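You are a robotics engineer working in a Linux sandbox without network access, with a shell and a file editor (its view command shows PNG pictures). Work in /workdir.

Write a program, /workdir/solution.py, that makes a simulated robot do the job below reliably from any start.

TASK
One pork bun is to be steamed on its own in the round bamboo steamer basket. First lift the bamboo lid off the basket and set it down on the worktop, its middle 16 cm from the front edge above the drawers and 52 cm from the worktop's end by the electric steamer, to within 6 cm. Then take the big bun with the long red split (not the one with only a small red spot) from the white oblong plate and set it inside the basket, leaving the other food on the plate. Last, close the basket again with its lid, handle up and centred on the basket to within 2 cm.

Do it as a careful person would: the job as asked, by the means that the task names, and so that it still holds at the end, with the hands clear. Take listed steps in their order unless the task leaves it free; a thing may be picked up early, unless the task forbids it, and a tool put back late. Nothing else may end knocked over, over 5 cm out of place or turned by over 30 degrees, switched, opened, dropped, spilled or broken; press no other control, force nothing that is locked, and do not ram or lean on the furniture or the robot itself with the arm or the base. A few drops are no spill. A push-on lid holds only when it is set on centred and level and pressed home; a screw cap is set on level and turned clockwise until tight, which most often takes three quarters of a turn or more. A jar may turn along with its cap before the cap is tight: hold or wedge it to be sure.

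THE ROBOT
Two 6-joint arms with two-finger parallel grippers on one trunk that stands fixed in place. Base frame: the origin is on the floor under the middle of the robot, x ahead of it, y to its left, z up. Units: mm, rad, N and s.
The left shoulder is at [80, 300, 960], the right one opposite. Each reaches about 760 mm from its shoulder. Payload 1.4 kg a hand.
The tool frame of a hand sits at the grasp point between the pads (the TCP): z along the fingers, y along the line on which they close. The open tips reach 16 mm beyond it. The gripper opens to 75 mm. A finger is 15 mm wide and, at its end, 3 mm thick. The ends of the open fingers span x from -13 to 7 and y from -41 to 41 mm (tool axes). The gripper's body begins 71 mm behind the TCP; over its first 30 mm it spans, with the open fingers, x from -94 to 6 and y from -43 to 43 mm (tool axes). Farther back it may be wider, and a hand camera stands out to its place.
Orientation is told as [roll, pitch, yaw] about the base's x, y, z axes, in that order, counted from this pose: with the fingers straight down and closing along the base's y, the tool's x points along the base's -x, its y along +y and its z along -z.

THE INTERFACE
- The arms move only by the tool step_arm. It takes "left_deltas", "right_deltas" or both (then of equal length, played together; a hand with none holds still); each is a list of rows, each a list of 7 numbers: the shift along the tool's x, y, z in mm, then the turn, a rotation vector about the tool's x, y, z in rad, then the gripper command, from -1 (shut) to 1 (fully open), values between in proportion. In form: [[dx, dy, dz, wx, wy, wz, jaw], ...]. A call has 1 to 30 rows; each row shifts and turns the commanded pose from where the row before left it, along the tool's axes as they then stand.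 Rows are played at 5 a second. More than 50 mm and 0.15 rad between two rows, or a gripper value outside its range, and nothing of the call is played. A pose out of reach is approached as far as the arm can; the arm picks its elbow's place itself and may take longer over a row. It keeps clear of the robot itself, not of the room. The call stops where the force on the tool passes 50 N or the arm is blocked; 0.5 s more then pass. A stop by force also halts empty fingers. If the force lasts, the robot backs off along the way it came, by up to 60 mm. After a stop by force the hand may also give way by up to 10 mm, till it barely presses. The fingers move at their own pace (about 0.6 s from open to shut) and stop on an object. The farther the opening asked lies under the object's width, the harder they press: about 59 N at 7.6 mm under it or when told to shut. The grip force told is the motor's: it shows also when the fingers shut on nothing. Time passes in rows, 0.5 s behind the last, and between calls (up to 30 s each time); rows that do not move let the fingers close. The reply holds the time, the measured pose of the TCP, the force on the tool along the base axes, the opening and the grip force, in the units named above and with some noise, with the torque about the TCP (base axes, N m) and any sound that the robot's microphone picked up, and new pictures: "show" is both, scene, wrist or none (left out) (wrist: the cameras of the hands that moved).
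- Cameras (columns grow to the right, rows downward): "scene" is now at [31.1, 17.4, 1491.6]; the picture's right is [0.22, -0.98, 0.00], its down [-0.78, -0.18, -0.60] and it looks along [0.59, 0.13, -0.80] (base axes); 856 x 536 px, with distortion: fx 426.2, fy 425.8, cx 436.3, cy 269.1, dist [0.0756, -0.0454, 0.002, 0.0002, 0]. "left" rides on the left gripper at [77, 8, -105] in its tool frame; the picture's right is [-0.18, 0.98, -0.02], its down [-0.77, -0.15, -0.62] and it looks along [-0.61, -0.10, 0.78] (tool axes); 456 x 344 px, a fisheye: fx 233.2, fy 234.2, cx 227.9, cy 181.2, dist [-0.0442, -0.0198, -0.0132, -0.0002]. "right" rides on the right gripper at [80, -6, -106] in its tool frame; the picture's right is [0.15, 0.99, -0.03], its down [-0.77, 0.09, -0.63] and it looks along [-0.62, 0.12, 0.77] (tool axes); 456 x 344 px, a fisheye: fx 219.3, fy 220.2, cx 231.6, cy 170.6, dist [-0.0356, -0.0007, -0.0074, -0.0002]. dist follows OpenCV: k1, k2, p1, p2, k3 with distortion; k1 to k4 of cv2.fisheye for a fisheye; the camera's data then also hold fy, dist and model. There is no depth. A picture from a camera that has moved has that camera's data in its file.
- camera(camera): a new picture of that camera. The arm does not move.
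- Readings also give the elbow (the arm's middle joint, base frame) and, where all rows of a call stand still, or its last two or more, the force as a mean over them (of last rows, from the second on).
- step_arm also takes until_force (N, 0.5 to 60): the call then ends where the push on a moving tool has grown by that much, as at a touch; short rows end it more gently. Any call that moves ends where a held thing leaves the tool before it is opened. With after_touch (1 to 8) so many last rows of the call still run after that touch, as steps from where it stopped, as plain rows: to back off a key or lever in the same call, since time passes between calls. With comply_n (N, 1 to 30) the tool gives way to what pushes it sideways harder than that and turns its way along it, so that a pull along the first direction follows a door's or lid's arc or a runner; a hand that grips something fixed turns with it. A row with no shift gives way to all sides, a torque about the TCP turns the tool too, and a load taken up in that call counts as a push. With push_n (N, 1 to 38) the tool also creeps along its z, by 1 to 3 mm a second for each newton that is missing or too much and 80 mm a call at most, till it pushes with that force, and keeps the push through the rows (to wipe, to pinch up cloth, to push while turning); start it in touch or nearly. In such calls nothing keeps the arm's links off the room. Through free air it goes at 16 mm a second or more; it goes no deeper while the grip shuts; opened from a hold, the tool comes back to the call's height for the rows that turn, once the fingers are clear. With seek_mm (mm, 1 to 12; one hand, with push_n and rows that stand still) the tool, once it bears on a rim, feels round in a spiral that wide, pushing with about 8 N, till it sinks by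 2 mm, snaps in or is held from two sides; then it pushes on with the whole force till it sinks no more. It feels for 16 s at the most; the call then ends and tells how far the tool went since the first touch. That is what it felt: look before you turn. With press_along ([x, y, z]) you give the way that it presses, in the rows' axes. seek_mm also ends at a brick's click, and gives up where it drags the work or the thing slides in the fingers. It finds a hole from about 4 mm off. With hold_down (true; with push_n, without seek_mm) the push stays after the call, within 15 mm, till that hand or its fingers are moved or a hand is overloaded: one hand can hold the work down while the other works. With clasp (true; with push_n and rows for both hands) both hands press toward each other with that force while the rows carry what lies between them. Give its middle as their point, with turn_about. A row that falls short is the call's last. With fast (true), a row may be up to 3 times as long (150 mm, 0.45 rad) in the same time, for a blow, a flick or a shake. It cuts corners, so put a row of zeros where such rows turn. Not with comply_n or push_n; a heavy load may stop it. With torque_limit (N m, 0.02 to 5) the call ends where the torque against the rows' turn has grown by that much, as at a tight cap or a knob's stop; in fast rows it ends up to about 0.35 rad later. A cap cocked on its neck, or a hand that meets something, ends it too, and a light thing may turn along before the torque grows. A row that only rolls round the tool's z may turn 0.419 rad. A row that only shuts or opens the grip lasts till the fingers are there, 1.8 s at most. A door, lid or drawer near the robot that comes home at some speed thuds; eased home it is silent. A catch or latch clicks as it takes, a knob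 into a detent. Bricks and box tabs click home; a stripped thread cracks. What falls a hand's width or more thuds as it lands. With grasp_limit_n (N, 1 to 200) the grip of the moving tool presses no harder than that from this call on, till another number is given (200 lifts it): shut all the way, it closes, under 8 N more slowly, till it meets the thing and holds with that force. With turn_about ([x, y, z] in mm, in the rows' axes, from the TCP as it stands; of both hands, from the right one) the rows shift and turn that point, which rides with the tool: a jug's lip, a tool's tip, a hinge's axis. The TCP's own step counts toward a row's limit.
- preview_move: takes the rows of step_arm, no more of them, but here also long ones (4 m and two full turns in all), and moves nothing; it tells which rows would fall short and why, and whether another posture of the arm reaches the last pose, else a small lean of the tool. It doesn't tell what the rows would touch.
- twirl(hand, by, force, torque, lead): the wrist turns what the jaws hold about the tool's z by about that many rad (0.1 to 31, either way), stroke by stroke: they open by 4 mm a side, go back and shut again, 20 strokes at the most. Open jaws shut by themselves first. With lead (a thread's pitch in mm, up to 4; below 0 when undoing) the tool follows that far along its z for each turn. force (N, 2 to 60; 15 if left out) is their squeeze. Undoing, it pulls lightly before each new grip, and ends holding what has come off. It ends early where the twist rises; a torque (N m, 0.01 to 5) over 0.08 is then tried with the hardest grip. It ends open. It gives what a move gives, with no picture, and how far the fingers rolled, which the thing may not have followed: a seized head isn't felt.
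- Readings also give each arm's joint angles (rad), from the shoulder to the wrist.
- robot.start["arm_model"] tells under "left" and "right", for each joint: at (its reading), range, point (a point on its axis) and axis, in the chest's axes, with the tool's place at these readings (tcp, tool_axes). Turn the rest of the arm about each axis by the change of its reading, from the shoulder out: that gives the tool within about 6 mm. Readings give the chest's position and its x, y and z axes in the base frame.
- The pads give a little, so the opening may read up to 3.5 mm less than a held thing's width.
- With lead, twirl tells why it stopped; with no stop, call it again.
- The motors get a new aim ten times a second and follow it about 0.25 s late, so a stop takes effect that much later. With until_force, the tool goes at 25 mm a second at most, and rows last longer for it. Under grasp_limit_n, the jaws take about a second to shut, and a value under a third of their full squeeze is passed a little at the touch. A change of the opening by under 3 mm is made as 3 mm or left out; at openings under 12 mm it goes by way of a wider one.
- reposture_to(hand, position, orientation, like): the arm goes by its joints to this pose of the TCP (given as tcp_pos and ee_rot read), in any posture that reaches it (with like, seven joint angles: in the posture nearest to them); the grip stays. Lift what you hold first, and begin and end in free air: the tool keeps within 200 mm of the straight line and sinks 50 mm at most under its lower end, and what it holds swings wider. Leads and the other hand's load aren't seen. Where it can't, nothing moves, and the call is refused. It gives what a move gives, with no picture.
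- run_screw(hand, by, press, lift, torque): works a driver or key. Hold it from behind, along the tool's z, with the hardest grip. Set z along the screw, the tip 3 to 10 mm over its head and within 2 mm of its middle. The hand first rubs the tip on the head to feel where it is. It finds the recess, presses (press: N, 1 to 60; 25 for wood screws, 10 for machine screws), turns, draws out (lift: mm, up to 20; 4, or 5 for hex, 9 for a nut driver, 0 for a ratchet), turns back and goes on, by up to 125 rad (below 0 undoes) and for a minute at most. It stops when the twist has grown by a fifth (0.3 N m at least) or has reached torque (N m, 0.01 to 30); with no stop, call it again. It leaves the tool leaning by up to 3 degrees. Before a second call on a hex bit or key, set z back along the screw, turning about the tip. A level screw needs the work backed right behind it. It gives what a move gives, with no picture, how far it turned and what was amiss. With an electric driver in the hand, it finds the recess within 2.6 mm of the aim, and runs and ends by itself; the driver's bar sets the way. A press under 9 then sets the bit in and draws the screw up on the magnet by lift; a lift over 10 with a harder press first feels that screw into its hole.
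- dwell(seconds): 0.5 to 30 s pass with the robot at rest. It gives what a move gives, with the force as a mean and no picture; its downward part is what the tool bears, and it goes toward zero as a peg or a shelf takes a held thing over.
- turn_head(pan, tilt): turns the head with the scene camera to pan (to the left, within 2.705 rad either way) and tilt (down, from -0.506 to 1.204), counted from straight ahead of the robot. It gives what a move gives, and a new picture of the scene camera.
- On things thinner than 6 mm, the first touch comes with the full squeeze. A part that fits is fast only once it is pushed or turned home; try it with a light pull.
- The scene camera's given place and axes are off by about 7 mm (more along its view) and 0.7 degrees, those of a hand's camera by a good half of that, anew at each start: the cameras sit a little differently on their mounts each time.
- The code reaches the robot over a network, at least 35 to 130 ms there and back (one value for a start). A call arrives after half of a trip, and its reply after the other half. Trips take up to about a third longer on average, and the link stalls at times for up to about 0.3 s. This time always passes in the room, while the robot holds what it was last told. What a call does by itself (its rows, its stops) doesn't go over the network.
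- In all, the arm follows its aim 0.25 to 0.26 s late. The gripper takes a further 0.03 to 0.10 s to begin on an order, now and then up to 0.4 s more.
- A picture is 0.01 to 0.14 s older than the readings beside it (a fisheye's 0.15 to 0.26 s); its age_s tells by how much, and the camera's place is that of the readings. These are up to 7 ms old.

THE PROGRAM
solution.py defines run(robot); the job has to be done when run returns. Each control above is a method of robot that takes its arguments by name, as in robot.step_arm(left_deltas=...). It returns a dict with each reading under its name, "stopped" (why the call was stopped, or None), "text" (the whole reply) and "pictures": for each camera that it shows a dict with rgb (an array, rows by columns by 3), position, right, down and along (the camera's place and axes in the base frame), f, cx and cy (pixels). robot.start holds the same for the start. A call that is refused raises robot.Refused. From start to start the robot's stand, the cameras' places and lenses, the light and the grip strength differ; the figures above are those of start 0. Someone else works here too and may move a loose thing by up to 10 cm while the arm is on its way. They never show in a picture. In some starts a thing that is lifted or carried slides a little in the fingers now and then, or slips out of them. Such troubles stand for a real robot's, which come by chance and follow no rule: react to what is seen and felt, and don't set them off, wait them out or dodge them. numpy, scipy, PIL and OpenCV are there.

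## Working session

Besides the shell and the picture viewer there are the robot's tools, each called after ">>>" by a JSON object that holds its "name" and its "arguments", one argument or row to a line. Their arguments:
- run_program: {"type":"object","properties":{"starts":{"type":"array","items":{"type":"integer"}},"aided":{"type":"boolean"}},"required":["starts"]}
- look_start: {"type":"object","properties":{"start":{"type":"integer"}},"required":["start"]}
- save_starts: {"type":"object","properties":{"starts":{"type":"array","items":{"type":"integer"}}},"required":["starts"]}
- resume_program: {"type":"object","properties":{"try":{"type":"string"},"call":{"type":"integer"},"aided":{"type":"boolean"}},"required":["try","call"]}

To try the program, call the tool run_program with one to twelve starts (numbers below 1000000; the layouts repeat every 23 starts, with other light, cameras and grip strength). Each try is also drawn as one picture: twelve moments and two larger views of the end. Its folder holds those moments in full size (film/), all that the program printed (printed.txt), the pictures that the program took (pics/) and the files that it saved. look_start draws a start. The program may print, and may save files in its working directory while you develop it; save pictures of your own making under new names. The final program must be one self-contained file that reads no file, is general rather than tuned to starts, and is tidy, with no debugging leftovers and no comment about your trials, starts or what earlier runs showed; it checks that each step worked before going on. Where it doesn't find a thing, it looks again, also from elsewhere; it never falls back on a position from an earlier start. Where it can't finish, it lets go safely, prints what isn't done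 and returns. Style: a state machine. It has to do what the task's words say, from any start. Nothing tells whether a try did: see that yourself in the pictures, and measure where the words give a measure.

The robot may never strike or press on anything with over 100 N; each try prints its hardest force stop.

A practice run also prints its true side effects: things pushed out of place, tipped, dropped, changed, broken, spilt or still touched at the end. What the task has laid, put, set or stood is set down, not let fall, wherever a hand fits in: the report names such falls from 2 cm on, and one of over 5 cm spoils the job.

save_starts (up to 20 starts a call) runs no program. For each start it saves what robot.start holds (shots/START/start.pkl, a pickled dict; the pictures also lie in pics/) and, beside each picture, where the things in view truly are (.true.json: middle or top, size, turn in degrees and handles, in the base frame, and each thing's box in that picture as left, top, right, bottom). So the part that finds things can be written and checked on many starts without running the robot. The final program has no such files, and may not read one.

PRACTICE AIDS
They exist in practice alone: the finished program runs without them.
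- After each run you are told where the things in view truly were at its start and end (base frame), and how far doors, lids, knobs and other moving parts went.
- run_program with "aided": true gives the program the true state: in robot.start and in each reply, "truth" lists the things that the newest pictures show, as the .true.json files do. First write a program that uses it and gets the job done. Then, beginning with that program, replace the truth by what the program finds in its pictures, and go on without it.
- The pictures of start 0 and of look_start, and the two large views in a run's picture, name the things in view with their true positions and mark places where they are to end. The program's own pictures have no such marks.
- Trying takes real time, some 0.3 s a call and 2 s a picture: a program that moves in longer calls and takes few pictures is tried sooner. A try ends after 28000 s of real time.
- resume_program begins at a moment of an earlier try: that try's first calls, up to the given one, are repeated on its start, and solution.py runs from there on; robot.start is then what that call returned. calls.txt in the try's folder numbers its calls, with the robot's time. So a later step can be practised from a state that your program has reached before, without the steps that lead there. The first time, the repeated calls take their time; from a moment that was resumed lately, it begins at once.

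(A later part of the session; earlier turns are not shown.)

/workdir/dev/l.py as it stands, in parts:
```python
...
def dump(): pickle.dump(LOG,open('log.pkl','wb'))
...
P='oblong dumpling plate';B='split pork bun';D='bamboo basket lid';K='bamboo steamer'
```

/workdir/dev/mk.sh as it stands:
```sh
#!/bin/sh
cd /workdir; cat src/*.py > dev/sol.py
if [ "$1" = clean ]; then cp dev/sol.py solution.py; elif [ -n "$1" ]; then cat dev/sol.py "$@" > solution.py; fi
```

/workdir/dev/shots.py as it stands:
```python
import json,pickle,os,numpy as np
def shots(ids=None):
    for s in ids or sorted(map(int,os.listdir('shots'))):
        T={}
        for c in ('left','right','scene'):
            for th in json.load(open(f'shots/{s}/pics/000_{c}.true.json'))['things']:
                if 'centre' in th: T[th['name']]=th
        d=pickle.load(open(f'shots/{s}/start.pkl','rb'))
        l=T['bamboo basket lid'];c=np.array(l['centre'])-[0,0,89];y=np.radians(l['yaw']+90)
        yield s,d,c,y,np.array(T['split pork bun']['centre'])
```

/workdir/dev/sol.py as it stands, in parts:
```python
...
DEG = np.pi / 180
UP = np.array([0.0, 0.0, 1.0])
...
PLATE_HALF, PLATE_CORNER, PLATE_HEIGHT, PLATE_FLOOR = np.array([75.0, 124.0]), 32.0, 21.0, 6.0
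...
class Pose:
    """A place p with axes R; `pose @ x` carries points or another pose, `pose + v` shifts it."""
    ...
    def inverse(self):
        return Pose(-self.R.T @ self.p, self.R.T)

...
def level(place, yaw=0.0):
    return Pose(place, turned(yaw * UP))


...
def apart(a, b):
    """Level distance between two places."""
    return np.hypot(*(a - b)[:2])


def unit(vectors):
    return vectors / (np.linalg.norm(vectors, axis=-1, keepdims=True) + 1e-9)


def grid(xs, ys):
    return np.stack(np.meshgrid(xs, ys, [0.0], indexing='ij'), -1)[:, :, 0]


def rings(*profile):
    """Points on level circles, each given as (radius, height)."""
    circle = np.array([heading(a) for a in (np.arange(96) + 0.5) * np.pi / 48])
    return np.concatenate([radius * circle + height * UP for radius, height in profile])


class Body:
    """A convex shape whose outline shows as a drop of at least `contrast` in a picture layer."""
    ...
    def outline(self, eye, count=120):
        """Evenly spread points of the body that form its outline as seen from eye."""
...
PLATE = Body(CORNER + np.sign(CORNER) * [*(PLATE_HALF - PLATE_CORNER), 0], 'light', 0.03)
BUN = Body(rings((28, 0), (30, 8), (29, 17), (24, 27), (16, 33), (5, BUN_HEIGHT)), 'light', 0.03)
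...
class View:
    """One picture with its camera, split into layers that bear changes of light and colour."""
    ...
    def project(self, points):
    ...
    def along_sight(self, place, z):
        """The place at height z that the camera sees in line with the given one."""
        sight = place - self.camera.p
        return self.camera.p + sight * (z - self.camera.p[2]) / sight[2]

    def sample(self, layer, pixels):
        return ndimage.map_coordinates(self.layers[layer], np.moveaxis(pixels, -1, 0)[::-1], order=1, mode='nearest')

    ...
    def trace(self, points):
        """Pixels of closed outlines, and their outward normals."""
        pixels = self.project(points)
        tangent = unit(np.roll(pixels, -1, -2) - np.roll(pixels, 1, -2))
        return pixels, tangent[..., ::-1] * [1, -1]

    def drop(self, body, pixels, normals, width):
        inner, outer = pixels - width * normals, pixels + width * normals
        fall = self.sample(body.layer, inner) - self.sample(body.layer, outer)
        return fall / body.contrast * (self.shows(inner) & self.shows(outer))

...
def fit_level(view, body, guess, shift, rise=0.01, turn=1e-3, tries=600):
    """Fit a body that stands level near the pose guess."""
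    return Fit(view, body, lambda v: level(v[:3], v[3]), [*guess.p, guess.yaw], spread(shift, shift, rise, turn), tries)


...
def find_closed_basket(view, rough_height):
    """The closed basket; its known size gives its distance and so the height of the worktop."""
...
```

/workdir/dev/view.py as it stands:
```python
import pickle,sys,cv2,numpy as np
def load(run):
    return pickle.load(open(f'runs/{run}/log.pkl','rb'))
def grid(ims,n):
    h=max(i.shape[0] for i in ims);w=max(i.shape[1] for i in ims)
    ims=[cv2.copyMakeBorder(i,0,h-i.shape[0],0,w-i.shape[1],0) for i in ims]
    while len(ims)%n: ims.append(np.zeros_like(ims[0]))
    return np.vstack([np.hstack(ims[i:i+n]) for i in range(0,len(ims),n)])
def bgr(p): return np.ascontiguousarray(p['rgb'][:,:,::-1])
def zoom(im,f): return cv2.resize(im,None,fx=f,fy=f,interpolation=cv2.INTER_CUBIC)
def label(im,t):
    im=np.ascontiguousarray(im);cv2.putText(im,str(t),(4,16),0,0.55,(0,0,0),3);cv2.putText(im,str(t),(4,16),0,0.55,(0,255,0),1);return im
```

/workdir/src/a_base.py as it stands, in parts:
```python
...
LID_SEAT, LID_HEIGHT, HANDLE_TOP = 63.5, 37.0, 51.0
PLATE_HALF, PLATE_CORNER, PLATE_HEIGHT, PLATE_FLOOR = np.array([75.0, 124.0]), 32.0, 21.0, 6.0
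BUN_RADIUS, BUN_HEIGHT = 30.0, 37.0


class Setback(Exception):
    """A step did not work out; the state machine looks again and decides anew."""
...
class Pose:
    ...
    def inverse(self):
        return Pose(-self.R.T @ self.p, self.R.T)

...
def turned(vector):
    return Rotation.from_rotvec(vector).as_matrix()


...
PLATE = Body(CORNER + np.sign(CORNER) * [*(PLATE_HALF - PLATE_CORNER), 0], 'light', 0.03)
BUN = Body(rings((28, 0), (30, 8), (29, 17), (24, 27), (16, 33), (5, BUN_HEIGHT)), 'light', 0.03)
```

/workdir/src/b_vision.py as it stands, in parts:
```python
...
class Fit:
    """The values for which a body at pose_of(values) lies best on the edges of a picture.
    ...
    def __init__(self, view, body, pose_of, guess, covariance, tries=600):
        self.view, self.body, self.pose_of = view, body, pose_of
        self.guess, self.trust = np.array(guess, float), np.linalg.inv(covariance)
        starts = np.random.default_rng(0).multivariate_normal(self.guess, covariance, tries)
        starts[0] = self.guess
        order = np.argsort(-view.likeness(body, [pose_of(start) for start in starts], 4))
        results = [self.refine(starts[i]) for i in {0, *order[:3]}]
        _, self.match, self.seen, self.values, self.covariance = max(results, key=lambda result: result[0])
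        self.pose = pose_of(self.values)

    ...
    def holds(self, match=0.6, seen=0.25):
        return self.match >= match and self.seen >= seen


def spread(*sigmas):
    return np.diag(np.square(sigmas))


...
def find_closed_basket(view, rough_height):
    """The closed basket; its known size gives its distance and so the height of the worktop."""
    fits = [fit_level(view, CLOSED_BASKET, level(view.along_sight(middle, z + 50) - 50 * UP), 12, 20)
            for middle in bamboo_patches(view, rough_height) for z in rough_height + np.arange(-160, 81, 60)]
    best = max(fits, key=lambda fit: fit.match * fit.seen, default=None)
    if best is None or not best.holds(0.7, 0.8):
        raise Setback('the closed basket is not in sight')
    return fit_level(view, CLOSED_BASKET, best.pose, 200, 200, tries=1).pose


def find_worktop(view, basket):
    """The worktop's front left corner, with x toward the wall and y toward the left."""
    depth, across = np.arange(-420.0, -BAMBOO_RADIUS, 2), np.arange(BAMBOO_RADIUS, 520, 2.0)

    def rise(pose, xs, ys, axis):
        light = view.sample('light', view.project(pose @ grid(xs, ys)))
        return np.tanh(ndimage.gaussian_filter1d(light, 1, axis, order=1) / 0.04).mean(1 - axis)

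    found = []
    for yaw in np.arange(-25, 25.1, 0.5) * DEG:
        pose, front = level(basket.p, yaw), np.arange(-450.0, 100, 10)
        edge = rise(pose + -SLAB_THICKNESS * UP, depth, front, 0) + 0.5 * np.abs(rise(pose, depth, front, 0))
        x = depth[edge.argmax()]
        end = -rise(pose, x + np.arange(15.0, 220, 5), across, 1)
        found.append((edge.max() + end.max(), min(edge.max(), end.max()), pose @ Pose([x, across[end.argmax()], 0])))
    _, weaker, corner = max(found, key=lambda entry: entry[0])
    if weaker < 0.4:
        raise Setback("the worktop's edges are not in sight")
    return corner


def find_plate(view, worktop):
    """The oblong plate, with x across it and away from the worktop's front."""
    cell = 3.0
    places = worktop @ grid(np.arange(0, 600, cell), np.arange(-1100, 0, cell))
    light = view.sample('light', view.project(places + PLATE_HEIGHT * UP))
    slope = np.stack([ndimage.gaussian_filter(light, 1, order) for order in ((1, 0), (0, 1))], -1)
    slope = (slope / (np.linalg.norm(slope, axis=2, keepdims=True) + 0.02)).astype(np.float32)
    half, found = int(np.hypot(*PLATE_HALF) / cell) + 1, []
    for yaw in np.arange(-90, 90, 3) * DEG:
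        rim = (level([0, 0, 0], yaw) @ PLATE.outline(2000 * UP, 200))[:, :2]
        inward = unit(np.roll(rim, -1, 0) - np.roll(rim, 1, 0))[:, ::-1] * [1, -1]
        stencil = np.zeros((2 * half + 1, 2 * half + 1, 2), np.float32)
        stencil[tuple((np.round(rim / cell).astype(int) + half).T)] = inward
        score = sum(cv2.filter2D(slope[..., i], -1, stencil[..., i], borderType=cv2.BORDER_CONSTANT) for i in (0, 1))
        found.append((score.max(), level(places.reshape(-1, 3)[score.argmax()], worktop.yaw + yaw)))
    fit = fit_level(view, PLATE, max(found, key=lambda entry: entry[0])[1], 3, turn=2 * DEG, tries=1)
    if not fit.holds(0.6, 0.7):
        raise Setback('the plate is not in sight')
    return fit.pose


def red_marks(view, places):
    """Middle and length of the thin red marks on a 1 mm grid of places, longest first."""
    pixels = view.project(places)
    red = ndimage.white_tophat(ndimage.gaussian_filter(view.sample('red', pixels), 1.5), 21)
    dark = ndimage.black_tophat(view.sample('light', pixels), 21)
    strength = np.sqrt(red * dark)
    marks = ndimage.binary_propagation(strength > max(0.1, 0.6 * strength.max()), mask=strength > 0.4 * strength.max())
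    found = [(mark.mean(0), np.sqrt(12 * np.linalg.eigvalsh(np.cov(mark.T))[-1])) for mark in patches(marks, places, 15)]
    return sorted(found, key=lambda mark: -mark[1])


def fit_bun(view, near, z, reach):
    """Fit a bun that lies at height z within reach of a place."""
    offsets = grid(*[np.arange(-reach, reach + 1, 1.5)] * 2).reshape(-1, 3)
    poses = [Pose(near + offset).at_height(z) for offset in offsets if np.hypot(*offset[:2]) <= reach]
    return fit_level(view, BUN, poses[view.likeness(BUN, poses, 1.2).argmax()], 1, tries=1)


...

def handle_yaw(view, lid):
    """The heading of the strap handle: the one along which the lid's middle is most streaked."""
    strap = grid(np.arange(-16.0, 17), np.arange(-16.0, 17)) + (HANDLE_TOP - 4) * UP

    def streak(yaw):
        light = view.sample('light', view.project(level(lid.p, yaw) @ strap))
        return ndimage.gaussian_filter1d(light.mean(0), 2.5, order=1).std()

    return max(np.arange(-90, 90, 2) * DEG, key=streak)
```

```bash
cd /workdir; cat > tmp/t.py <<'EOF'
import sys,time;sys.path.insert(0,'dev')
from sol import *
from shots import *
import view as V
ims=[]
for s,d,c,y,b in shots([1,3,6,10,17,109,132,100]):
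    v=View(d['pictures']['scene']);k=find_closed_basket(v,960);w=level(k.p,y)@Pose([-163,246,0])
    cell=3.
    places = w @ grid(np.arange(0, 600, cell), np.arange(-660, 0, cell))
    light = v.sample('light', v.project(places + PLATE_HEIGHT * UP))
    slope = np.stack([ndimage.gaussian_filter(light, 1, order) for order in ((1, 0), (0, 1))], -1)
    slope = (slope / (np.linalg.norm(slope, axis=2, keepdims=True) + 0.02))
    im=(np.dstack([slope[...,0],slope[...,0]*.5+slope[...,1]*.5,slope[...,1]])*127+127).astype(np.uint8)
    ims.append(V.label(V.zoom(im[::-1,::-1],2),s))
    f=fit_level(v,PLATE,w@level([163+208,-246-189,0],2*DEG),3,turn=2*DEG,tries=1);print(s,f.match,f.seen,w.inverse()@f.pose.p)
cv2.imwrite('tmp/a.png',V.grid(ims,4))
EOF
python3 tmp/t.py
```

```text
1 0.9333333333333333 1.0 [ 3.69567731e+02 -4.36924225e+02 -9.94257027e-06]
3 0.8833333333333333 1.0 [ 3.73400011e+02 -4.36746134e+02  4.23649014e-05]
6 0.8333333333333334 1.0 [ 3.72667597e+02 -4.32525818e+02  1.54955929e-05]
10 0.825 1.0 [ 3.71804335e+02 -4.29968927e+02  1.06402441e-05]
17 0.8083333333333333 1.0 [ 3.75425185e+02 -4.37272072e+02  7.56757460e-05]
109 0.8 1.0 [ 3.73324092e+02 -4.40674504e+02  6.40217480e-05]
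132 0.7916666666666666 1.0 [ 3.72699340e+02 -4.41068734e+02  5.20688466e-05]
100 0.5416666666666666 1.0 [ 3.68737533e+02 -4.36966985e+02 -2.02369259e-05]
```

View /workdir/tmp/a.png

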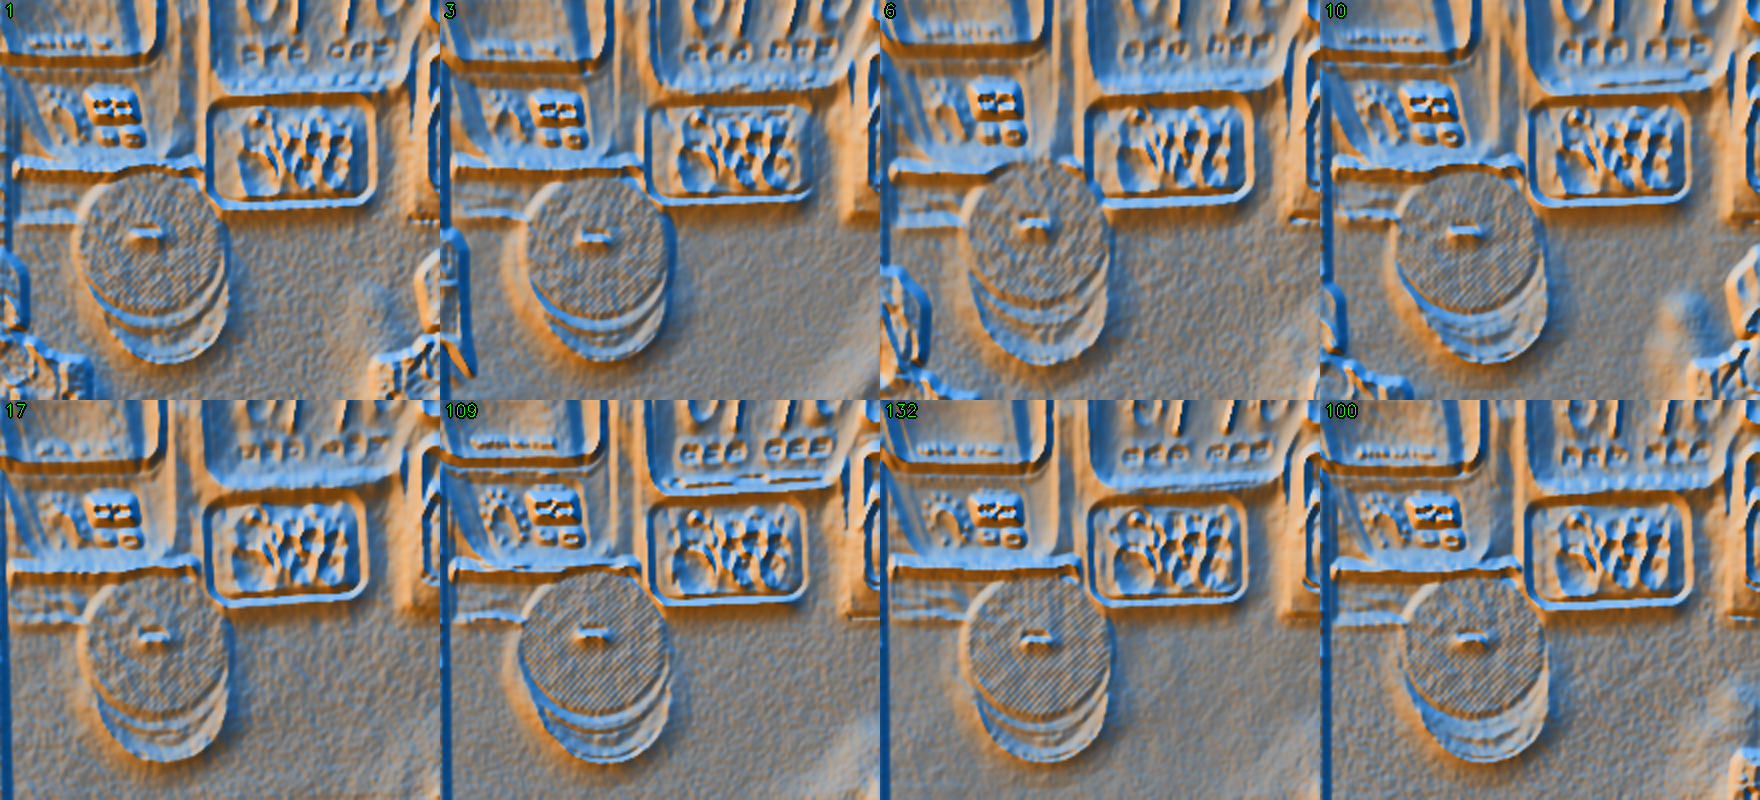

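```bash
cd /workdir; cat > tmp/t.py <<'EOF'
import sys,time;sys.path.insert(0,'dev')
from sol import *
from shots import *
import view as V
from scipy.optimize import least_squares
np.set_printoptions(precision=2,suppress=True,linewidth=200)
out=[];acc=0;n=0
for s,d,c,y,b in shots():
    v=View(d['pictures']['scene']);k=find_closed_basket(v,960);w=level(k.p,y)
    f=fit_level(v,PLATE,w@level([208,-189,0],2*DEG),3,turn=2*DEG,tries=1)
    o=PLATE.outline(2000*UP,200);px,nr=v.trace(f.pose@o);inw=np.c_[unit(np.roll(o,-1,0)-np.roll(o,1,0))[:,1::-1]*[1,-1],np.zeros(200)]
    offs=np.arange(-10,10,.25);P=o+offs[:,None,None]*inw
    dr=v.drop(PLATE,v.project(f.pose@P),nr,1.2);E=P[dr.argmax(0),np.arange(200)]
    def res(x):
        q=abs((level([x[0],x[1],0],x[2]*DEG).inverse()@E)[:,:2])-(x[3:5]-x[5]);return np.linalg.norm(np.maximum(q,0),axis=1)+np.minimum(q.max(1),0)-x[5]
    r=least_squares(res,[0,0,0,74,122,32],loss='cauchy');x=r.x;pl=f.pose@level([x[0],x[1],0],x[2]*DEG)
    out.append(np.r_[x[3:],np.median(abs(r.fun)),(w.inverse()@pl.p)[:2],(pl.yaw-y)/DEG,k.p-c])
    g=v.project(pl@(grid(np.arange(90,-90,-.4),np.arange(135,-135,-.4))+21*UP)).astype(np.float32)
    acc=acc+cv2.remap(d['pictures']['scene']['rgb'][...,::-1].astype(np.float32),g[...,0],g[...,1],cv2.INTER_CUBIC);n+=1
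out=np.array(out);print(np.median(out,0),out.mean(0),out.std(0),sep='\n')
cv2.imwrite('tmp/a.png',acc/n)
EOF
python3 tmp/t.py
```

```text
[  76.8   120.24   33.22    0.42  208.82 -188.98    1.83   -1.6    -0.25    2.76]
[  77.09  121.39   33.22    0.43  208.23 -189.12    1.87   -1.41    0.      2.84]
[1.57 2.98 1.17 0.09 3.04 3.79 0.69 6.77 7.   7.5 ][ WARN:0@15.579] global loadsave.cpp:1063 imwrite_ Unsupported depth image for selected encoder is fallbacked to CV_8U.
```

View /workdir/tmp/a.png

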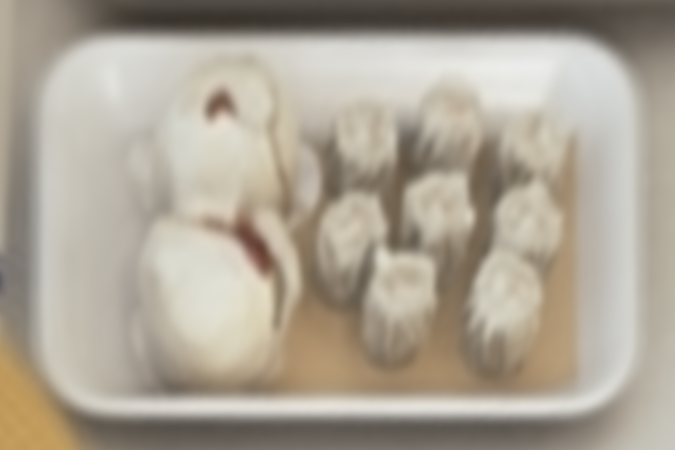

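```bash
cd /workdir; cat > tmp/t.py <<'EOF'
import sys,time;sys.path.insert(0,'dev')
from sol import *
from shots import *
import view as V
np.set_printoptions(precision=1,suppress=True,linewidth=200)
for s in (0,6,16,11,4):
    seen={}
    for k,r in V.load(f'012_start{s}'):
        for t in r.get('truth',[]):
            if 'centre' in t:seen[t['name']]=t
    b=seen['split pork bun'];print(s,seen.get('oblong dumpling plate',{}).get('size'),seen['bamboo steamer']['size'],np.linalg.norm(np.array(b['corners'])[:2,:2]-np.array(b['corners'])[2:,:2],axis=1),b['top_z']-seen['bamboo steamer']['foot_top_z'][0])
R={}
for s,d,c,y,b in shots():
    v=View(d['pictures']['scene']);k=find_closed_basket(v,960);w=level(k.p,y)
    f=fit_level(v,PLATE,w@level([208,-189,0],2*DEG),10,10,turn=2*DEG,tries=300)
    pl=Pose(v.along_sight(f.pose.p+21*UP,k.p[2]+21)-21*UP,f.pose.R)
    near=pl@[-28,35,6];offs=[o for o in grid(*[np.arange(-21,22,1.5)]*2).reshape(-1,3) if np.hypot(*o[:2])<=21]
    for nm,body in (('full',BUN),('up',Body(rings((30,12),(29,19),(24,27),(16,33),(5,37)),'light',.03)),('up31',Body(rings((31.5,12),(30,19),(25,27),(16,33),(5,37)),'light',.03)),('r',Body(rings((26,4),(31,12),(30,19),(25,27),(16,33),(5,37)),'light',.03))):
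        o=body.outline(v.camera.p-near,60);px,n=v.trace(near+np.array(offs)[:,None]+o)
        S=lambda t:v.sample('light',px+t*n)
        for sn,sc in (('drop1.2',S(-1.2)-S(1.2)),('in2',S(-2)-S(0)),('in3',S(-3)-S(0)),('val1.5',(S(-1.5)+S(1.5))/2-S(0)),('min1.5',np.minimum(S(-1.5),S(1.5))-S(0)),('mix',S(-2)*.75+S(1.5)*.25-S(0))):
            R.setdefault((nm,sn),[]).append((pl.inverse()@(near+offs[np.tanh(sc/.09).mean(1).argmax()]))[:2])
for k,a in R.items():
    a=np.array(a);m=np.median(a,0);print(k,m,a.std(0),abs(a-m).max(0))
EOF
python3 tmp/t.py
```

```text
0 [249.0, 150.0, 22.0] [200.0, 200.0, 71.0] [59.2 61.8] 43.0
6 [240.0, 146.0, 22.0] [200.0, 200.0, 71.0] [58.8 61.8] 42.0
16 [239.0, 147.0, 22.0] [200.0, 200.0, 71.0] [59.2 61.8] 43.0
11 [231.0, 156.0, 21.0] [200.0, 200.0, 71.0] [58.9 62.4] 43.0
4 [250.0, 156.0, 23.0] [200.0, 200.0, 71.0] [59.4 62. ] 43.0
('full', 'drop1.2') [-17.9  45. ] [6.8 5.5] [20.3 13.3]
('full', 'in2') [-20.2  44.1] [6.  6.3] [17.8 12.6]
('full', 'in3') [-18.6  43. ] [6.3 6. ] [20.2 11.6]
('full', 'val1.5') [-35.1  48.2] [7.3 7.1] [15.9 26.3]
('full', 'min1.5') [-22.   46.9] [8.1 7. ] [18.1 17.4]
('full', 'mix') [-20.5  43.9] [6.7 6.3] [18.1 12.4]
('up', 'drop1.2') [-23.5  44. ] [1.8 5.6] [ 5.5 11.9]
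('up', 'in2') [-22.9  45. ] [4.6 5.8] [12.6 13.2]
('up', 'in3') [-32.3  51.5] [5.7 5.8] [16.4 17.2]
('up', 'val1.5') [-33.9  49.3] [2.2 5.5] [14.  17.3]
('up', 'min1.5') [-34.3  48.7] [2.7 6.5] [14.6 20.9]
('up', 'mix') [-30.7  48.7] [5.7 5.6] [13.2 15.7]
('up31', 'drop1.2') [-24.3  44.9] [1.9 5.6] [ 6.8 11. ]
('up31', 'in2') [-22.9  44. ] [2.6 6. ] [ 9.6 11.9]
('up31', 'in3') [-21.5  44.1] [5.1 5.8] [12.5 12.5]
('up31', 'val1.5') [-31.9  48.5] [3.7 8.6] [16.3 29.9]
('up31', 'min1.5') [-35.4  47.6] [5.8 8.3] [26.3 21.5]
('up31', 'mix') [-23.8  44. ] [3.7 5.7] [ 9.9 12.2]
('r', 'drop1.2') [-23.2  45.1] [2.  5.7] [ 6.7 10.8]
('r', 'in2') [-22.6  43.9] [4.1 5.7] [17.9 12.2]
('r', 'in3') [-20.3  43.8] [4.1 6.1] [19.2 13.8]
('r', 'val1.5') [-26.8  43.9] [4.7 7.3] [17.9 25.3]
('r', 'min1.5') [-28.2  48.5] [6.4 9.5] [19.1 33. ]
('r', 'mix') [-23.2  43.9] [4.4 5.7] [17.3 12.2]
```

```bash
cd /workdir; python3 - <<'EOF'
import re
a=open('src/a_base.py').read()
a=a.replace("return Pose(-self.R.T @ self.p, self.R.T)","back = np.linalg.inv(self.R)\n        return Pose(-back @ self.p, back)")
a=a.replace("np.array([75.0, 124.0]), 32.0","np.array([77.0, 121.0]), 33.0")
open('src/a_base.py','w').write(a)
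b=open('src/b_vision.py').read()
i,j=b.index('def find_plate'),b.index('def red_marks')
b=b[:i]+'''def fit_plate(view, guess, shift, turn, stretch):
    """Fit the plate near the pose guess, whose x and y axes are stretched to the plate's size."""
    def pose_of(v):
        return Pose(guess.p + [v[0], v[1], 0], turned(v[2] * UP) @ guess.R * [1 + v[3], 1 + v[4], 1])

    return Fit(view, PLATE, pose_of, np.zeros(5), spread(shift, shift, turn, stretch, stretch))


def find_plate(view, worktop):
    """The oblong plate, with x across it and away from the worktop's front."""
    cell, found = 3.0, []
    halves = np.round(PLATE_HALF / cell).astype(int)
    for yaw in worktop.yaw + np.arange(-90, 90, 4) * DEG:
        places = level(worktop @ [300, -550, 0], yaw) @ grid(*[np.arange(-500, 500, cell)] * 2)
        light, sides = view.sample('light', view.project(places + PLATE_HEIGHT * UP)), []
        for axis in (0, 1):
            rise = ndimage.uniform_filter1d(brightening(light, axis), int(1.4 * halves[1 - axis]), 1 - axis)
            sides += [np.roll(ndimage.maximum_filter1d(way * rise, 5, axis), way * halves[axis], axis) for way in (1, -1)]
        score = ndimage.gaussian_filter(np.mean(sides, 0) + np.min(sides, 0), 1.5)
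        found.append((score.max(), level(places.reshape(-1, 3)[score.argmax()], yaw)))
    found.sort(key=lambda entry: -entry[0])
    fit = max((fit_plate(view, guess, 3, 2 * DEG, 0.03) for _, guess in found[:4]), key=lambda fit: fit.match * fit.seen)
    if not fit.holds(0.7, 0.7):
        raise Setback('the plate is not in sight')
    return fit.pose


'''+b[j:]
b=b.replace('''        light = view.sample('light', view.project(pose @ grid(xs, ys)))
        return np.tanh(ndimage.gaussian_filter1d(light, 1, axis, order=1) / 0.04).mean(1 - axis)''','''        return brightening(view.sample('light', view.project(pose @ grid(xs, ys))), axis).mean(1 - axis)''')
b=b.replace('''def find_worktop''','''def brightening(light, axis):
    """From -1 to 1, how sharply it gets lighter along an axis."""
    return np.tanh(ndimage.gaussian_filter1d(light, 1, axis, order=1) / 0.04)


def find_worktop''')
open('src/b_vision.py','w').write(b)
t=open('tmp/t.py').read()
t=t[:t.index('for s in (0,6')]+t[t.index('R={}'):]
t=re.sub(r"    f=fit_level.*\n    pl=.*\n","    pl=find_plate(v,w@Pose([-163,246,0]));R.setdefault('plate',[]).append(np.r_[(w.inverse()@pl.p)[:2],(pl.yaw-y)/DEG,100*fit_plate(v,pl,1,.01,.001).match]);pl=level(pl.p,pl.yaw)\n",t)
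open('tmp/t.py','w').write(t)
EOF
dev/mk.sh; time OMP_NUM_THREADS=1 python3 tmp/t.py
```

```text
Traceback (most recent call last):
  File "/workdir/tmp/t.py", line 9, in <module>
    pl=find_plate(v,w@Pose([-163,246,0]));R.setdefault('plate',[]).append(np.r_[(w.inverse()@pl.p)[:2],(pl.yaw-y)/DEG,100*fit_plate(v,pl,1,.01,.001).match]);pl=level(pl.p,pl.yaw)
  File "/workdir/dev/sol.py", line 338, in find_plate
    raise Setback('the plate is not in sight')
sol.Setback: the plate is not in sight

real	0m40.966s
user	0m40.679s
sys	0m0.168s
```

```bash
cd /workdir; cat > tmp/t2.py <<'EOF'
import sys,time;sys.path.insert(0,'dev')
from sol import *
from shots import *
from multiprocessing import Pool
np.set_printoptions(precision=2,suppress=True,linewidth=200)
def one(a):
    s,d,c,y,b=a
    v=View(d['pictures']['scene']);k=find_closed_basket(v,960);w=level(k.p,y)
    f=fit_plate(v,w@level([208,-189,0],2*DEG),4,.03,.03)
    try: pl=find_plate(v,w@Pose([-163,246,0]))
    except Setback: print(s,'fail',f.match,f.values);pl=f.pose
    return s,(k,pl),np.r_[s,(w.inverse()@pl.p)[:2],(pl.yaw-y)/DEG,f.match,np.linalg.norm(pl.R,axis=0)[:2]]
with Pool(2) as P:o=P.map(one,list(shots()))
pickle.dump({s:x for s,x,_ in o},open('tmp/pl.pkl','wb'))
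a=np.array([x[2] for x in o]);print(np.median(a,0),a.std(0),a.min(0),a.max(0),sep='\n');print(a[np.argsort(a[:,4])[:5]])
EOF
time OMP_NUM_THREADS=1 python3 tmp/t2.py
```

```text
109 fail 1.0 [ 2.44  2.37  0.   -0.01 -0.05]
[ 106.    208.88 -189.45    1.86    1.      1.      0.99]
[52.63  9.78 55.02  0.69  0.03  0.02  0.02]
[   0.    201.28 -247.2    -0.37    0.85    0.97    0.95]
[139.   263.37 111.01   3.94   1.     1.05   1.05]
[[ 104.    210.54 -238.27    1.81    0.85    1.02    0.99]
 [   3.    212.9  -245.45    1.98    0.88    0.99    1.01]
 [  12.    210.41 -243.41    3.94    0.9     1.01    1.01]
 [ 118.    209.02 -247.2     1.62    0.9     0.98    1.01]
 [ 127.    212.1  -240.4     2.77    0.93    1.01    1.02]]
real	0m38.938s
user	1m10.817s
sys	0m0.495s
```

```bash
cd /workdir; python3 - <<'EOF'
b=open('src/b_vision.py').read()
b=b.replace("order=1) / 0.04)","order=1) / 0.015)")
b=b.replace('''        found.append((score.max(), level(places.reshape(-1, 3)[score.argmax()], yaw)))
    found.sort(key=lambda entry: -entry[0])
    fit = max((fit_plate(view, guess, 3, 2 * DEG, 0.03) for _, guess in found[:4]), key=lambda fit: fit.match * fit.seen)
    if not fit.holds(0.7, 0.7):''','''        peaks = (score == ndimage.maximum_filter(score, 15)) & (score > 0.4)
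        found += [(value, level(place, yaw)) for value, place in zip(score[peaks], places[peaks])]
    guesses = []
    for _, pose in sorted(found, key=lambda entry: -entry[0]):
        if len(guesses) < 8 and all(apart(pose.p, other.p) > 20 for other in guesses):
            guesses.append(pose)
    fit = best_of(fit_plate(view, guess, 4, 2 * DEG, 0.03) for guess in guesses)
    if fit is None or not fit.holds(0.7, 0.7):''')
b=b.replace("best = max(fits, key=lambda fit: fit.match * fit.seen, default=None)","best = best_of(fits)")
b=b.replace('''def spread(''','''def best_of(fits):
    return max(fits, key=lambda fit: fit.score, default=None)


def spread(''')
b=b.replace("_, self.match, self.seen","self.score, self.match, self.seen")
open('src/b_vision.py','w').write(b)
EOF
dev/mk.sh; time OMP_NUM_THREADS=1 python3 tmp/t2.py
cat > tmp/t.py <<'EOF'
import sys,time;sys.path.insert(0,'dev')
from sol import *
from shots import *
np.set_printoptions(precision=1,suppress=True,linewidth=200)
R={};PL=pickle.load(open('tmp/pl.pkl','rb'))
for s,d,c,y,b in shots():
    v=View(d['pictures']['scene']);k,pl=PL[s];pl=level(pl.p,pl.yaw)
    near=pl@[-28,35,6];offs=[o for o in grid(*[np.arange(-21,22,1.5)]*2).reshape(-1,3) if np.hypot(*o[:2])<=21]
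    for nm,body in (('up',Body(rings((30,12),(29,19),(24,27),(16,33),(5,37)),'light',.03)),('hi',Body(rings((30,14),(29,21),(25,29),(17,35),(5,39)),'light',.03)),('hi29',Body(rings((29,14),(28,21),(25,29),(17,35),(5,39)),'light',.03))):
        o=body.outline(v.camera.p-near,60);px,n=v.trace(near+np.array(offs)[:,None]+o)
        S=lambda t:v.sample('light',px+t*n)
        for sn,sc in (('drop1.2',S(-1.2)-S(1.2)),('val1.5',(S(-1.5)+S(1.5))/2-S(0)),('val2',(S(-2)+S(2))/2-S(0)),('val3',(S(-3)+S(2))/2-S(0)),('min1.5',np.minimum(S(-1.5),S(1.5))-S(0))):
          for g in (.03,.09):
            R.setdefault((nm,sn,g),[]).append((pl.inverse()@(near+offs[np.tanh(sc/g).mean(1).argmax()]))[:2])
for k,a in R.items():
    a=np.array(a);m=np.median(a,0);print(k,m,a.std(0),abs(a-m).max(0))
EOF
python3 tmp/t.py
```

```text
[ 106.    208.79 -189.24    1.9     1.      1.      0.99]
[52.63  3.07 14.59  0.58  0.03  0.02  0.02]
[   0.    201.27 -246.95    0.84    0.85    0.97    0.95]
[ 139.    213.84 -183.86    3.34    1.      1.05    1.03]
[[ 104.    210.59 -238.45    1.81    0.85    1.02    0.99]
 [   3.    212.78 -245.71    2.01    0.88    0.98    1.  ]
 [  12.    208.06 -191.2     2.27    0.9     1.02    0.96]
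 [ 118.    208.79 -246.95    1.51    0.9     0.98    1.01]
 [ 127.    209.82 -188.11    2.88    0.93    1.01    0.96]]
('up', 'drop1.2', 0.03) [-24.9  45.4] [6.6 2.7] [24.   9.7]
('up', 'drop1.2', 0.09) [-24.8  45.3] [6.  3.1] [24.  16.5]
('up', 'val1.5', 0.03) [-35.   53.6] [4.7 6.9] [24.1 30.6]
('up', 'val1.5', 0.09) [-34.9  53.2] [3.4 7.8] [17.6 37.3]
('up', 'val2', 0.03) [-34.5  53.7] [5.5 6.3] [25.7 30.7]
('up', 'val2', 0.09) [-34.5  53.6] [3.5 8.1] [17.2 37.7]
('up', 'val3', 0.03) [-34.2  51.7] [5.9 6.3] [25.4 28.7]
('up', 'val3', 0.09) [-34.6  51.7] [5.7 6.1] [25.3 28.7]
('up', 'min1.5', 0.03) [-35.2  53.2] [2.7 8.7] [11.2 37.4]
('up', 'min1.5', 0.09) [-35.9  52.9] [2.7 9.3] [11.8 37.4]
('hi', 'drop1.2', 0.03) [-28.   45.5] [5.6 2.9] [20.9 15.2]
('hi', 'drop1.2', 0.09) [-27.8  45.5] [5.1 4.7] [20.7 30.3]
('hi', 'val1.5', 0.03) [-36.5  52.7] [4.9 9.2] [27.3 36.5]
('hi', 'val1.5', 0.09) [-36.8  52.9] [4.6 8.6] [27.5 36.7]
('hi', 'val2', 0.03) [-36.5  53.1] [6.4 8.5] [27.8 32.5]
('hi', 'val2', 0.09) [-36.5  53. ] [5.4 8.4] [27.3 36.9]
('hi', 'val3', 0.03) [-36.6  52.3] [7.2 6.8] [28.3 27.8]
('hi', 'val3', 0.09) [-36.6  52.7] [6.7 6.7] [26.8 29.7]
('hi', 'min1.5', 0.03) [-35.4  39.7] [ 3.3 10.8] [12.  22.5]
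('hi', 'min1.5', 0.09) [-35.4  38.2] [ 3.6 11.3] [13.7 22.1]
('hi29', 'drop1.2', 0.03) [-28.3  45.5] [5.  4.7] [20.7 30.1]
('hi29', 'drop1.2', 0.09) [-28.   45.5] [4.6 5.8] [21.  30.2]
('hi29', 'val1.5', 0.03) [-38.   51.9] [5.9 7.2] [27.2 28.9]
('hi29', 'val1.5', 0.09) [-37.9  52.5] [6.6 6.8] [30.9 29.5]
('hi29', 'val2', 0.03) [-37.7  51.8] [6.  6.5] [26.9 28.8]
('hi29', 'val2', 0.09) [-37.3  52.4] [6.5 6.8] [28.8 29.4]
('hi29', 'val3', 0.03) [-37.7  51.2] [6.5 5.7] [29.2 28.2]
('hi29', 'val3', 0.09) [-37.7  51.5] [6.4 5.6] [27.7 28.4]
('hi29', 'min1.5', 0.03) [-36.8  37.4] [4.4 9.4] [28.5 18.7]
('hi29', 'min1.5', 0.09) [-35.6  37.6] [ 3.5 10.8] [15.3 21.6]
real	0m44.148s
user	1m21.527s
sys	0m0.472s
```

```bash
cd /workdir; cat > tmp/t3.py <<'EOF'
import sys,time;sys.path.insert(0,'dev')
from sol import *
from shots import *
import view as V
PL=pickle.load(open('tmp/pl.pkl','rb'));ims=[]
for s,d,c,y,b in shots():
    k,pl=PL[s];w=level(k.p,y)
    if abs((w.inverse()@pl.p)[1]+189)<15:continue
    v=View(d['pictures']['scene'])
    F=[fit_plate(v,w@level([208,-189,0],2*DEG),4,.03,.03),fit_plate(v,level(pl.p,pl.yaw),4,.03,.03)];print(s,[(round(f.score),round(f.match,2)) for f in F])
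    c=v.project(pl.p).astype(int)-[110,45];im=V.zoom(V.bgr(d['pictures']['scene'])[c[1]:c[1]+90,c[0]:c[0]+200],4)
    for f,col in zip(F,((0,255,0),(0,0,255))):
        for p in v.project(f.pose@PLATE.outline(2000*UP,60)):cv2.circle(im,tuple(((p-c+.5)*4).astype(int).tolist()),1,col,-1)
    ims.append(V.label(im,s))
cv2.imwrite('tmp/a.png',V.grid(ims[:4],2))
EOF
python3 tmp/t3.py
```

```text
3 [(103, np.float64(0.88)), (82, np.float64(0.73))]
102 [(112, np.float64(0.98)), (83, np.float64(0.74))]
104 [(98, np.float64(0.85)), (81, np.float64(0.72))]
117 [(112, np.float64(0.97)), (86, np.float64(0.76))]
118 [(105, np.float64(0.9)), (84, np.float64(0.78))]
```

View /workdir/tmp/a.png

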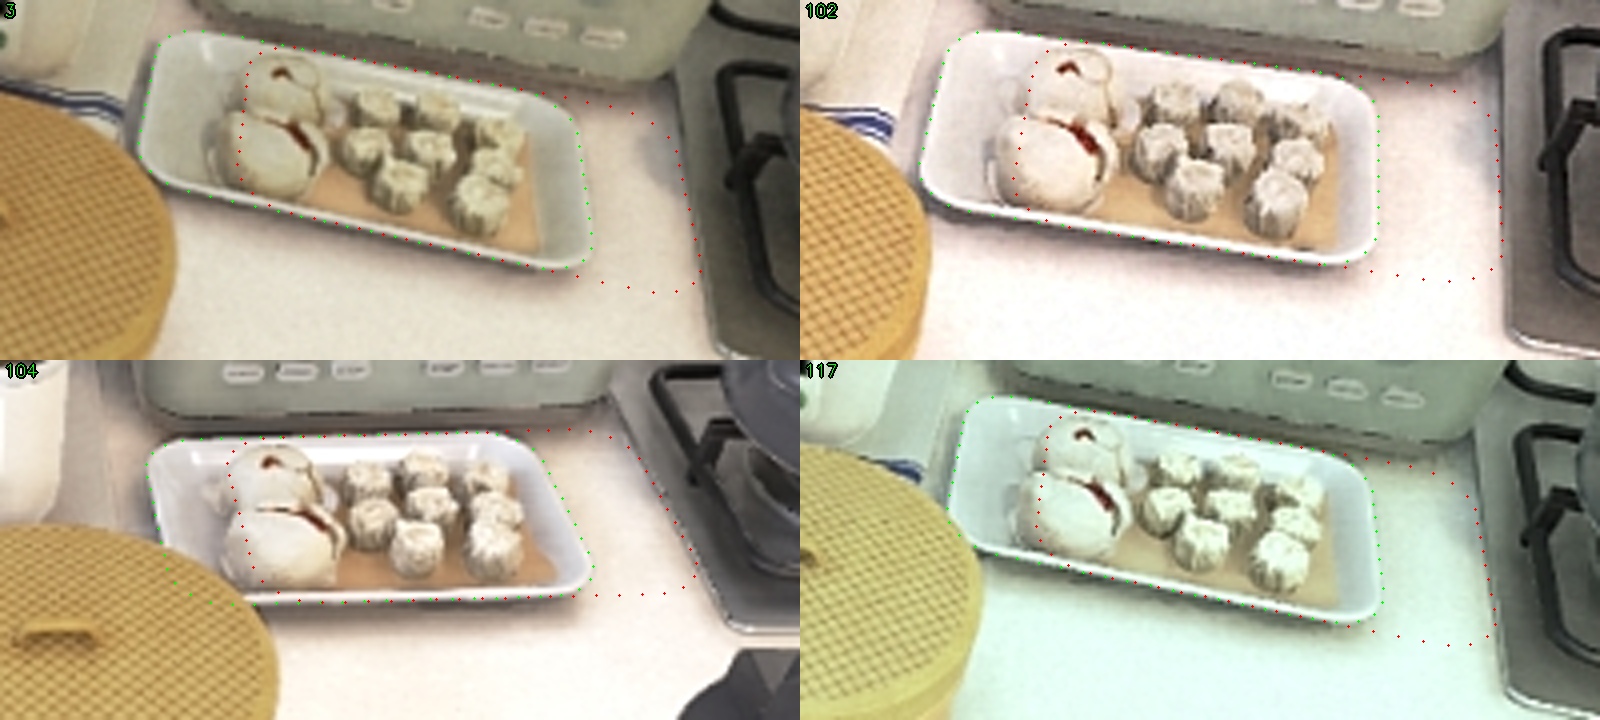

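```bash
cd /workdir; python3 - <<'EOF'
b=open('src/b_vision.py').read()
b=b.replace("np.mean(sides, 0) + np.min(sides, 0), 1.5)","np.mean(sides, 0), 1)").replace("(score > 0.4)","(score > 0.3)")
b=b.replace("gaussian_filter1d(light, 1, axis, order=1) / 0.015)","gaussian_filter1d(light, 0.6, axis, order=1) / 0.015)")
b=b.replace("maximum_filter(score, 15)","maximum_filter(score, 9)").replace("len(guesses) < 8","len(guesses) < 10").replace("fit_plate(view, guess, 4, 2 * DEG","fit_plate(view, guess, 6, 2 * DEG")
open('src/b_vision.py','w').write(b)
EOF
dev/mk.sh; sed -i 's/;w=level(k.p,y)$/;w=level(k.p,y);v.hide(k@CLOSED_BASKET.points,2)/' tmp/t2.py; time OMP_NUM_THREADS=1 python3 tmp/t2.py
cat > tmp/t.py <<'EOF'
import sys,time;sys.path.insert(0,'dev')
from sol import *
from shots import *
np.set_printoptions(precision=1,suppress=True,linewidth=200)
R={};PL=pickle.load(open('tmp/pl.pkl','rb'))
for s,d,c,y,b in shots():
    v=View(d['pictures']['scene']);k,pl=PL[s];w=level(k.p,y)
    near=w@[182,-157,6];offs=grid(*[np.arange(-27,28,1.)]*2);pl=level(pl.p,pl.yaw)
    for nm,body in (('up',Body(rings((30,12),(29,19),(24,27),(16,33),(5,37)),'light',.03)),('hi',Body(rings((30,14),(29,21),(25,29),(17,35),(5,39)),'light',.03))):
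        o=body.outline(v.camera.p-near,60);px,n=v.trace(near+offs[:,:,None]+o)
        S=lambda t:v.sample('light',px+t*n)
        A=np.tanh((S(-1.2)-S(1.2))/.05).mean(-1);B=np.tanh(((S(-2)+S(2))/2-S(0))/.04).mean(-1)
        tg=n[...,::-1]*[1,-1];gn=S(-1)-S(1);gt=v.sample('light',px+tg)-v.sample('light',px-tg)
        E=((gn**2-gt**2)/(gn**2+gt**2+.03**2)).mean(-1)
        for sn,sc in (('A',A),('A+B',A+B),('E',E),('E+A',E+.5*A),('EAB',E+.5*A+.5*B)):
          for g in (1,2.5):
            q=ndimage.gaussian_filter(sc,g)-(np.linalg.norm(offs,axis=2)>22)
            R.setdefault((nm,sn,g),[]).append((pl.inverse()@(near+offs.reshape(-1,3)[q.argmax()]))[:2])
for k,a in R.items():
    a=np.array(a);m=np.median(a,0);print(k,m,a.std(0),abs(a-m).max(0))
EOF
python3 tmp/t.py
```

```text
[ 106.    208.8  -189.07    1.89    1.      1.      0.99]
[52.63  3.02  7.54  0.58  0.02  0.02  0.02]
[   0.    201.26 -247.17    0.88    0.88    0.97    0.93]
[ 139.    213.83 -179.09    3.29    1.      1.05    1.03]
[[   3.    210.32 -179.09    1.65    0.88    0.98    0.93]
 [ 118.    208.65 -247.17    1.47    0.9     0.98    1.01]
 [ 104.    209.32 -187.11    1.82    0.91    1.02    0.96]
 [ 117.    210.51 -188.24    2.36    0.96    1.01    0.99]
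 [ 102.    202.12 -190.83    0.96    0.98    0.97    0.96]]
('up', 'A', 1) [-24.2  45. ] [1.7 7. ] [ 7.7 55.8]
('up', 'A', 2.5) [-24.   44.6] [1.5 7. ] [ 6.5 55.1]
('up', 'A+B', 1) [-24.5  42.2] [3.1 7.7] [ 7.  57.5]
('up', 'A+B', 2.5) [-25.3  42.5] [3.4 7.8] [ 9.7 57.2]
('up', 'E', 1) [-25.2  44.9] [1.9 7.2] [ 6.  54.9]
('up', 'E', 2.5) [-25.2  45.4] [2.2 7.3] [ 8.5 55.4]
('up', 'E+A', 1) [-24.7  44.9] [1.2 6.9] [ 3.1 55. ]
('up', 'E+A', 2.5) [-24.5  45.1] [1.2 6.9] [ 2.6 54.7]
('up', 'EAB', 1) [-25.1  43.4] [2.  7.3] [ 5.6 56.4]
('up', 'EAB', 2.5) [-25.2  43.7] [2.2 7.5] [ 5.5 56.1]
('hi', 'A', 1) [-27.6  45.5] [1.6 7. ] [ 8.1 55.5]
('hi', 'A', 2.5) [-27.3  45.1] [1.5 6.9] [ 6.8 54.8]
('hi', 'A+B', 1) [-28.7  42.8] [2.2 7.3] [ 5.8 57.2]
('hi', 'A+B', 2.5) [-28.4  42.8] [2.2 7.4] [ 6.2 57.1]
('hi', 'E', 1) [-27.9  45.5] [1.6 7.1] [ 5.3 55.5]
('hi', 'E', 2.5) [-27.6  46.2] [1.8 7.1] [ 4.4 54.8]
('hi', 'E+A', 1) [-27.8  45.5] [1.1 7. ] [ 2.2 55.5]
('hi', 'E+A', 2.5) [-27.5  45.5] [1.2 7. ] [ 2.5 55.4]
('hi', 'EAB', 1) [-28.6  43.7] [1.7 7.2] [ 4.  56.2]
('hi', 'EAB', 2.5) [-28.3  44.4] [1.6 7.2] [ 3.6 55.6]
real	0m48.882s
user	1m29.572s
sys	0m0.441s
```

```bash
cd /workdir; cat > tmp/t3.py <<'EOF'
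import sys,time;sys.path.insert(0,'dev')
from sol import *
from shots import *
np.set_printoptions(precision=2,suppress=True,linewidth=200)
PL=pickle.load(open('tmp/pl.pkl','rb'));ims=[]
for s,d,c,y,b in shots([118,3]):
    k,pl=PL[s];w=level(k.p,y);view=View(d['pictures']['scene']);cell=3.
    halves = np.round(PLATE_HALF / cell).astype(int)
    places = w@level([208,-189,0],2*DEG) @ grid(*[np.arange(-300, 300, cell)] * 2)
    light, sides = view.sample('light', view.project(places + PLATE_HEIGHT * UP)), []
    for axis in (0, 1):
        rise = ndimage.uniform_filter1d(brightening(light, axis), int(1.4 * halves[1 - axis]), 1 - axis)
        sides += [np.roll(ndimage.maximum_filter1d(way * rise, 5, axis), way * halves[axis], axis) for way in (1, -1)]
    for x in sides[2:]:print(x[100,76:108:2])
    print(np.mean(sides,0)[100,76:108:2])
EOF
python3 tmp/t3.py
```

```text
[ 1.    1.    1.    1.    1.    0.98  0.84  0.5   0.04 -0.34  0.01  0.01  0.01 -0.29  0.28  0.28]
[ 0.11  0.73  0.86  0.86  0.86 -0.24 -0.49 -0.43 -0.41 -0.28 -0.28  1.    1.    1.   -0.27  0.35]
[0.68 0.84 0.89 0.9  0.91 0.65 0.56 0.51 0.41 0.34 0.43 0.75 0.75 0.68 0.5  0.66]
[ 1.    1.    1.    1.    1.    0.97  0.84  0.62  0.1  -0.34 -0.44 -0.48 -0.48 -0.5   0.63  0.63]
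[ 0.37  0.64  0.92  0.92  0.92 -0.09 -0.48 -0.17 -0.17 -0.21 -0.47  1.    1.    1.    0.63  0.31]
[0.74 0.82 0.9  0.92 0.93 0.68 0.57 0.6  0.48 0.36 0.27 0.63 0.63 0.62 0.81 0.73]
```

```bash
cd /workdir; python3 - <<'EOF'
b=open('src/b_vision.py').read()
b=b.replace("maximum_filter1d(way * rise, 5, axis)","maximum_filter1d(way * rise, slack, axis)")
b=b.replace("        for axis in (0, 1):\n            rise = ndimage.uniform","        for axis, slack in enumerate((5, 7)):\n            rise = ndimage.uniform")
i,j=b.index('def fit_bun'),b.index('def handle_yaw')
b=b[:i]+'''def fit_bun(view, near, reach):
    """Where, within reach of a place and level with it, edges best form a bun's outline, and how well."""
    offsets = grid(*[np.arange(-reach, reach + 1, 1.0 + reach // 40)] * 2)
    pixels, normals = view.trace(near + offsets[:, :, None] + BUN.outline(view.camera.p - near, 60))
    across, along = (view.drop(BUN, pixels, way, 1.1) for way in (normals, normals[..., ::-1] * [1, -1]))
    score = (across ** 2 - along ** 2) / (across ** 2 + along ** 2 + 1) + 0.5 * np.tanh(across / 1.5)
    score = ndimage.gaussian_filter(score.mean(2), 1.5) - (np.linalg.norm(offsets, axis=2) > reach)
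    return near + offsets.reshape(-1, 3)[score.argmax()], score.max()


def find_bun_on_plate(view, plate):
    """The bun under the longest red mark on the plate, if that mark is a split and no mere spot."""
    inside = grid(*[np.arange(-half, half) for half in PLATE_HALF - 8]) + (PLATE_FLOOR + BUN_HEIGHT - 5) * UP
    marks = red_marks(view, plate @ inside)
    if marks and marks[0][1] > 0.6 * BUN_RADIUS:
        return fit_bun(view, marks[0][0] - (BUN_HEIGHT - 5) * UP, 22)[0]
    return None


'''+b[j:]
open('src/b_vision.py','w').write(b)
a=open('src/a_base.py').read()
a=a.replace("[77.0, 121.0]","[77.0, 120.0]").replace("30.0, 37.0\n","30.0, 39.0\n")
a=a.replace("rings((28, 0), (30, 8), (29, 17), (24, 27), (16, 33), (5, BUN_HEIGHT))","rings((30, 14), (29, 21), (25, 29), (17, 35), (5, BUN_HEIGHT))")
open('src/a_base.py','w').write(a)
EOF
dev/mk.sh; time OMP_NUM_THREADS=1 python3 tmp/t2.py
cat > tmp/t3.py <<'EOF'
import sys,time;sys.path.insert(0,'dev')
from sol import *
from shots import *
import view as V
np.set_printoptions(precision=2,suppress=True,linewidth=200)
PL=pickle.load(open('tmp/pl.pkl','rb'));ims=[]
for s,d,c,y,b in shots():
    k,pl=PL[s];view=View(d['pictures']['scene'])
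    inside = grid(*[np.arange(-half, half) for half in PLATE_HALF - 8]) + (PLATE_FLOOR + BUN_HEIGHT - 5) * UP
    pixels=view.project(pl@inside)
    red = ndimage.white_tophat(ndimage.gaussian_filter(view.sample('red', pixels), 1.5), 21)
    dark = ndimage.black_tophat(view.sample('light', pixels), 21)
    st=np.sqrt(red*dark)
    ims.append(V.label(cv2.applyColorMap(np.clip(st[::-1,::-1]/st.max()*255,0,255).astype(np.uint8),cv2.COLORMAP_JET),f'{s} {st.max():.2f}'))
cv2.imwrite('tmp/a.png',V.grid(ims[:64],8))
EOF
python3 tmp/t3.py
```

```text
[ 106.    208.82 -189.      1.92    1.      1.      1.  ]
[52.63  3.02  2.56  0.61  0.02  0.02  0.02]
[   0.    201.27 -193.35    0.5     0.88    0.97    0.94]
[ 139.    213.8  -179.13    3.28    1.      1.05    1.04]
[[   3.    210.28 -179.13    1.64    0.88    0.98    0.94]
 [ 118.    207.45 -190.56    0.5     0.89    0.98    1.02]
 [ 104.    209.45 -187.      1.78    0.91    1.02    0.96]
 [ 117.    210.51 -188.18    2.37    0.96    1.01    1.  ]
 [ 102.    202.17 -190.79    0.97    0.99    0.97    0.97]]
real	0m47.608s
user	1m27.645s
sys	0m0.411s
```

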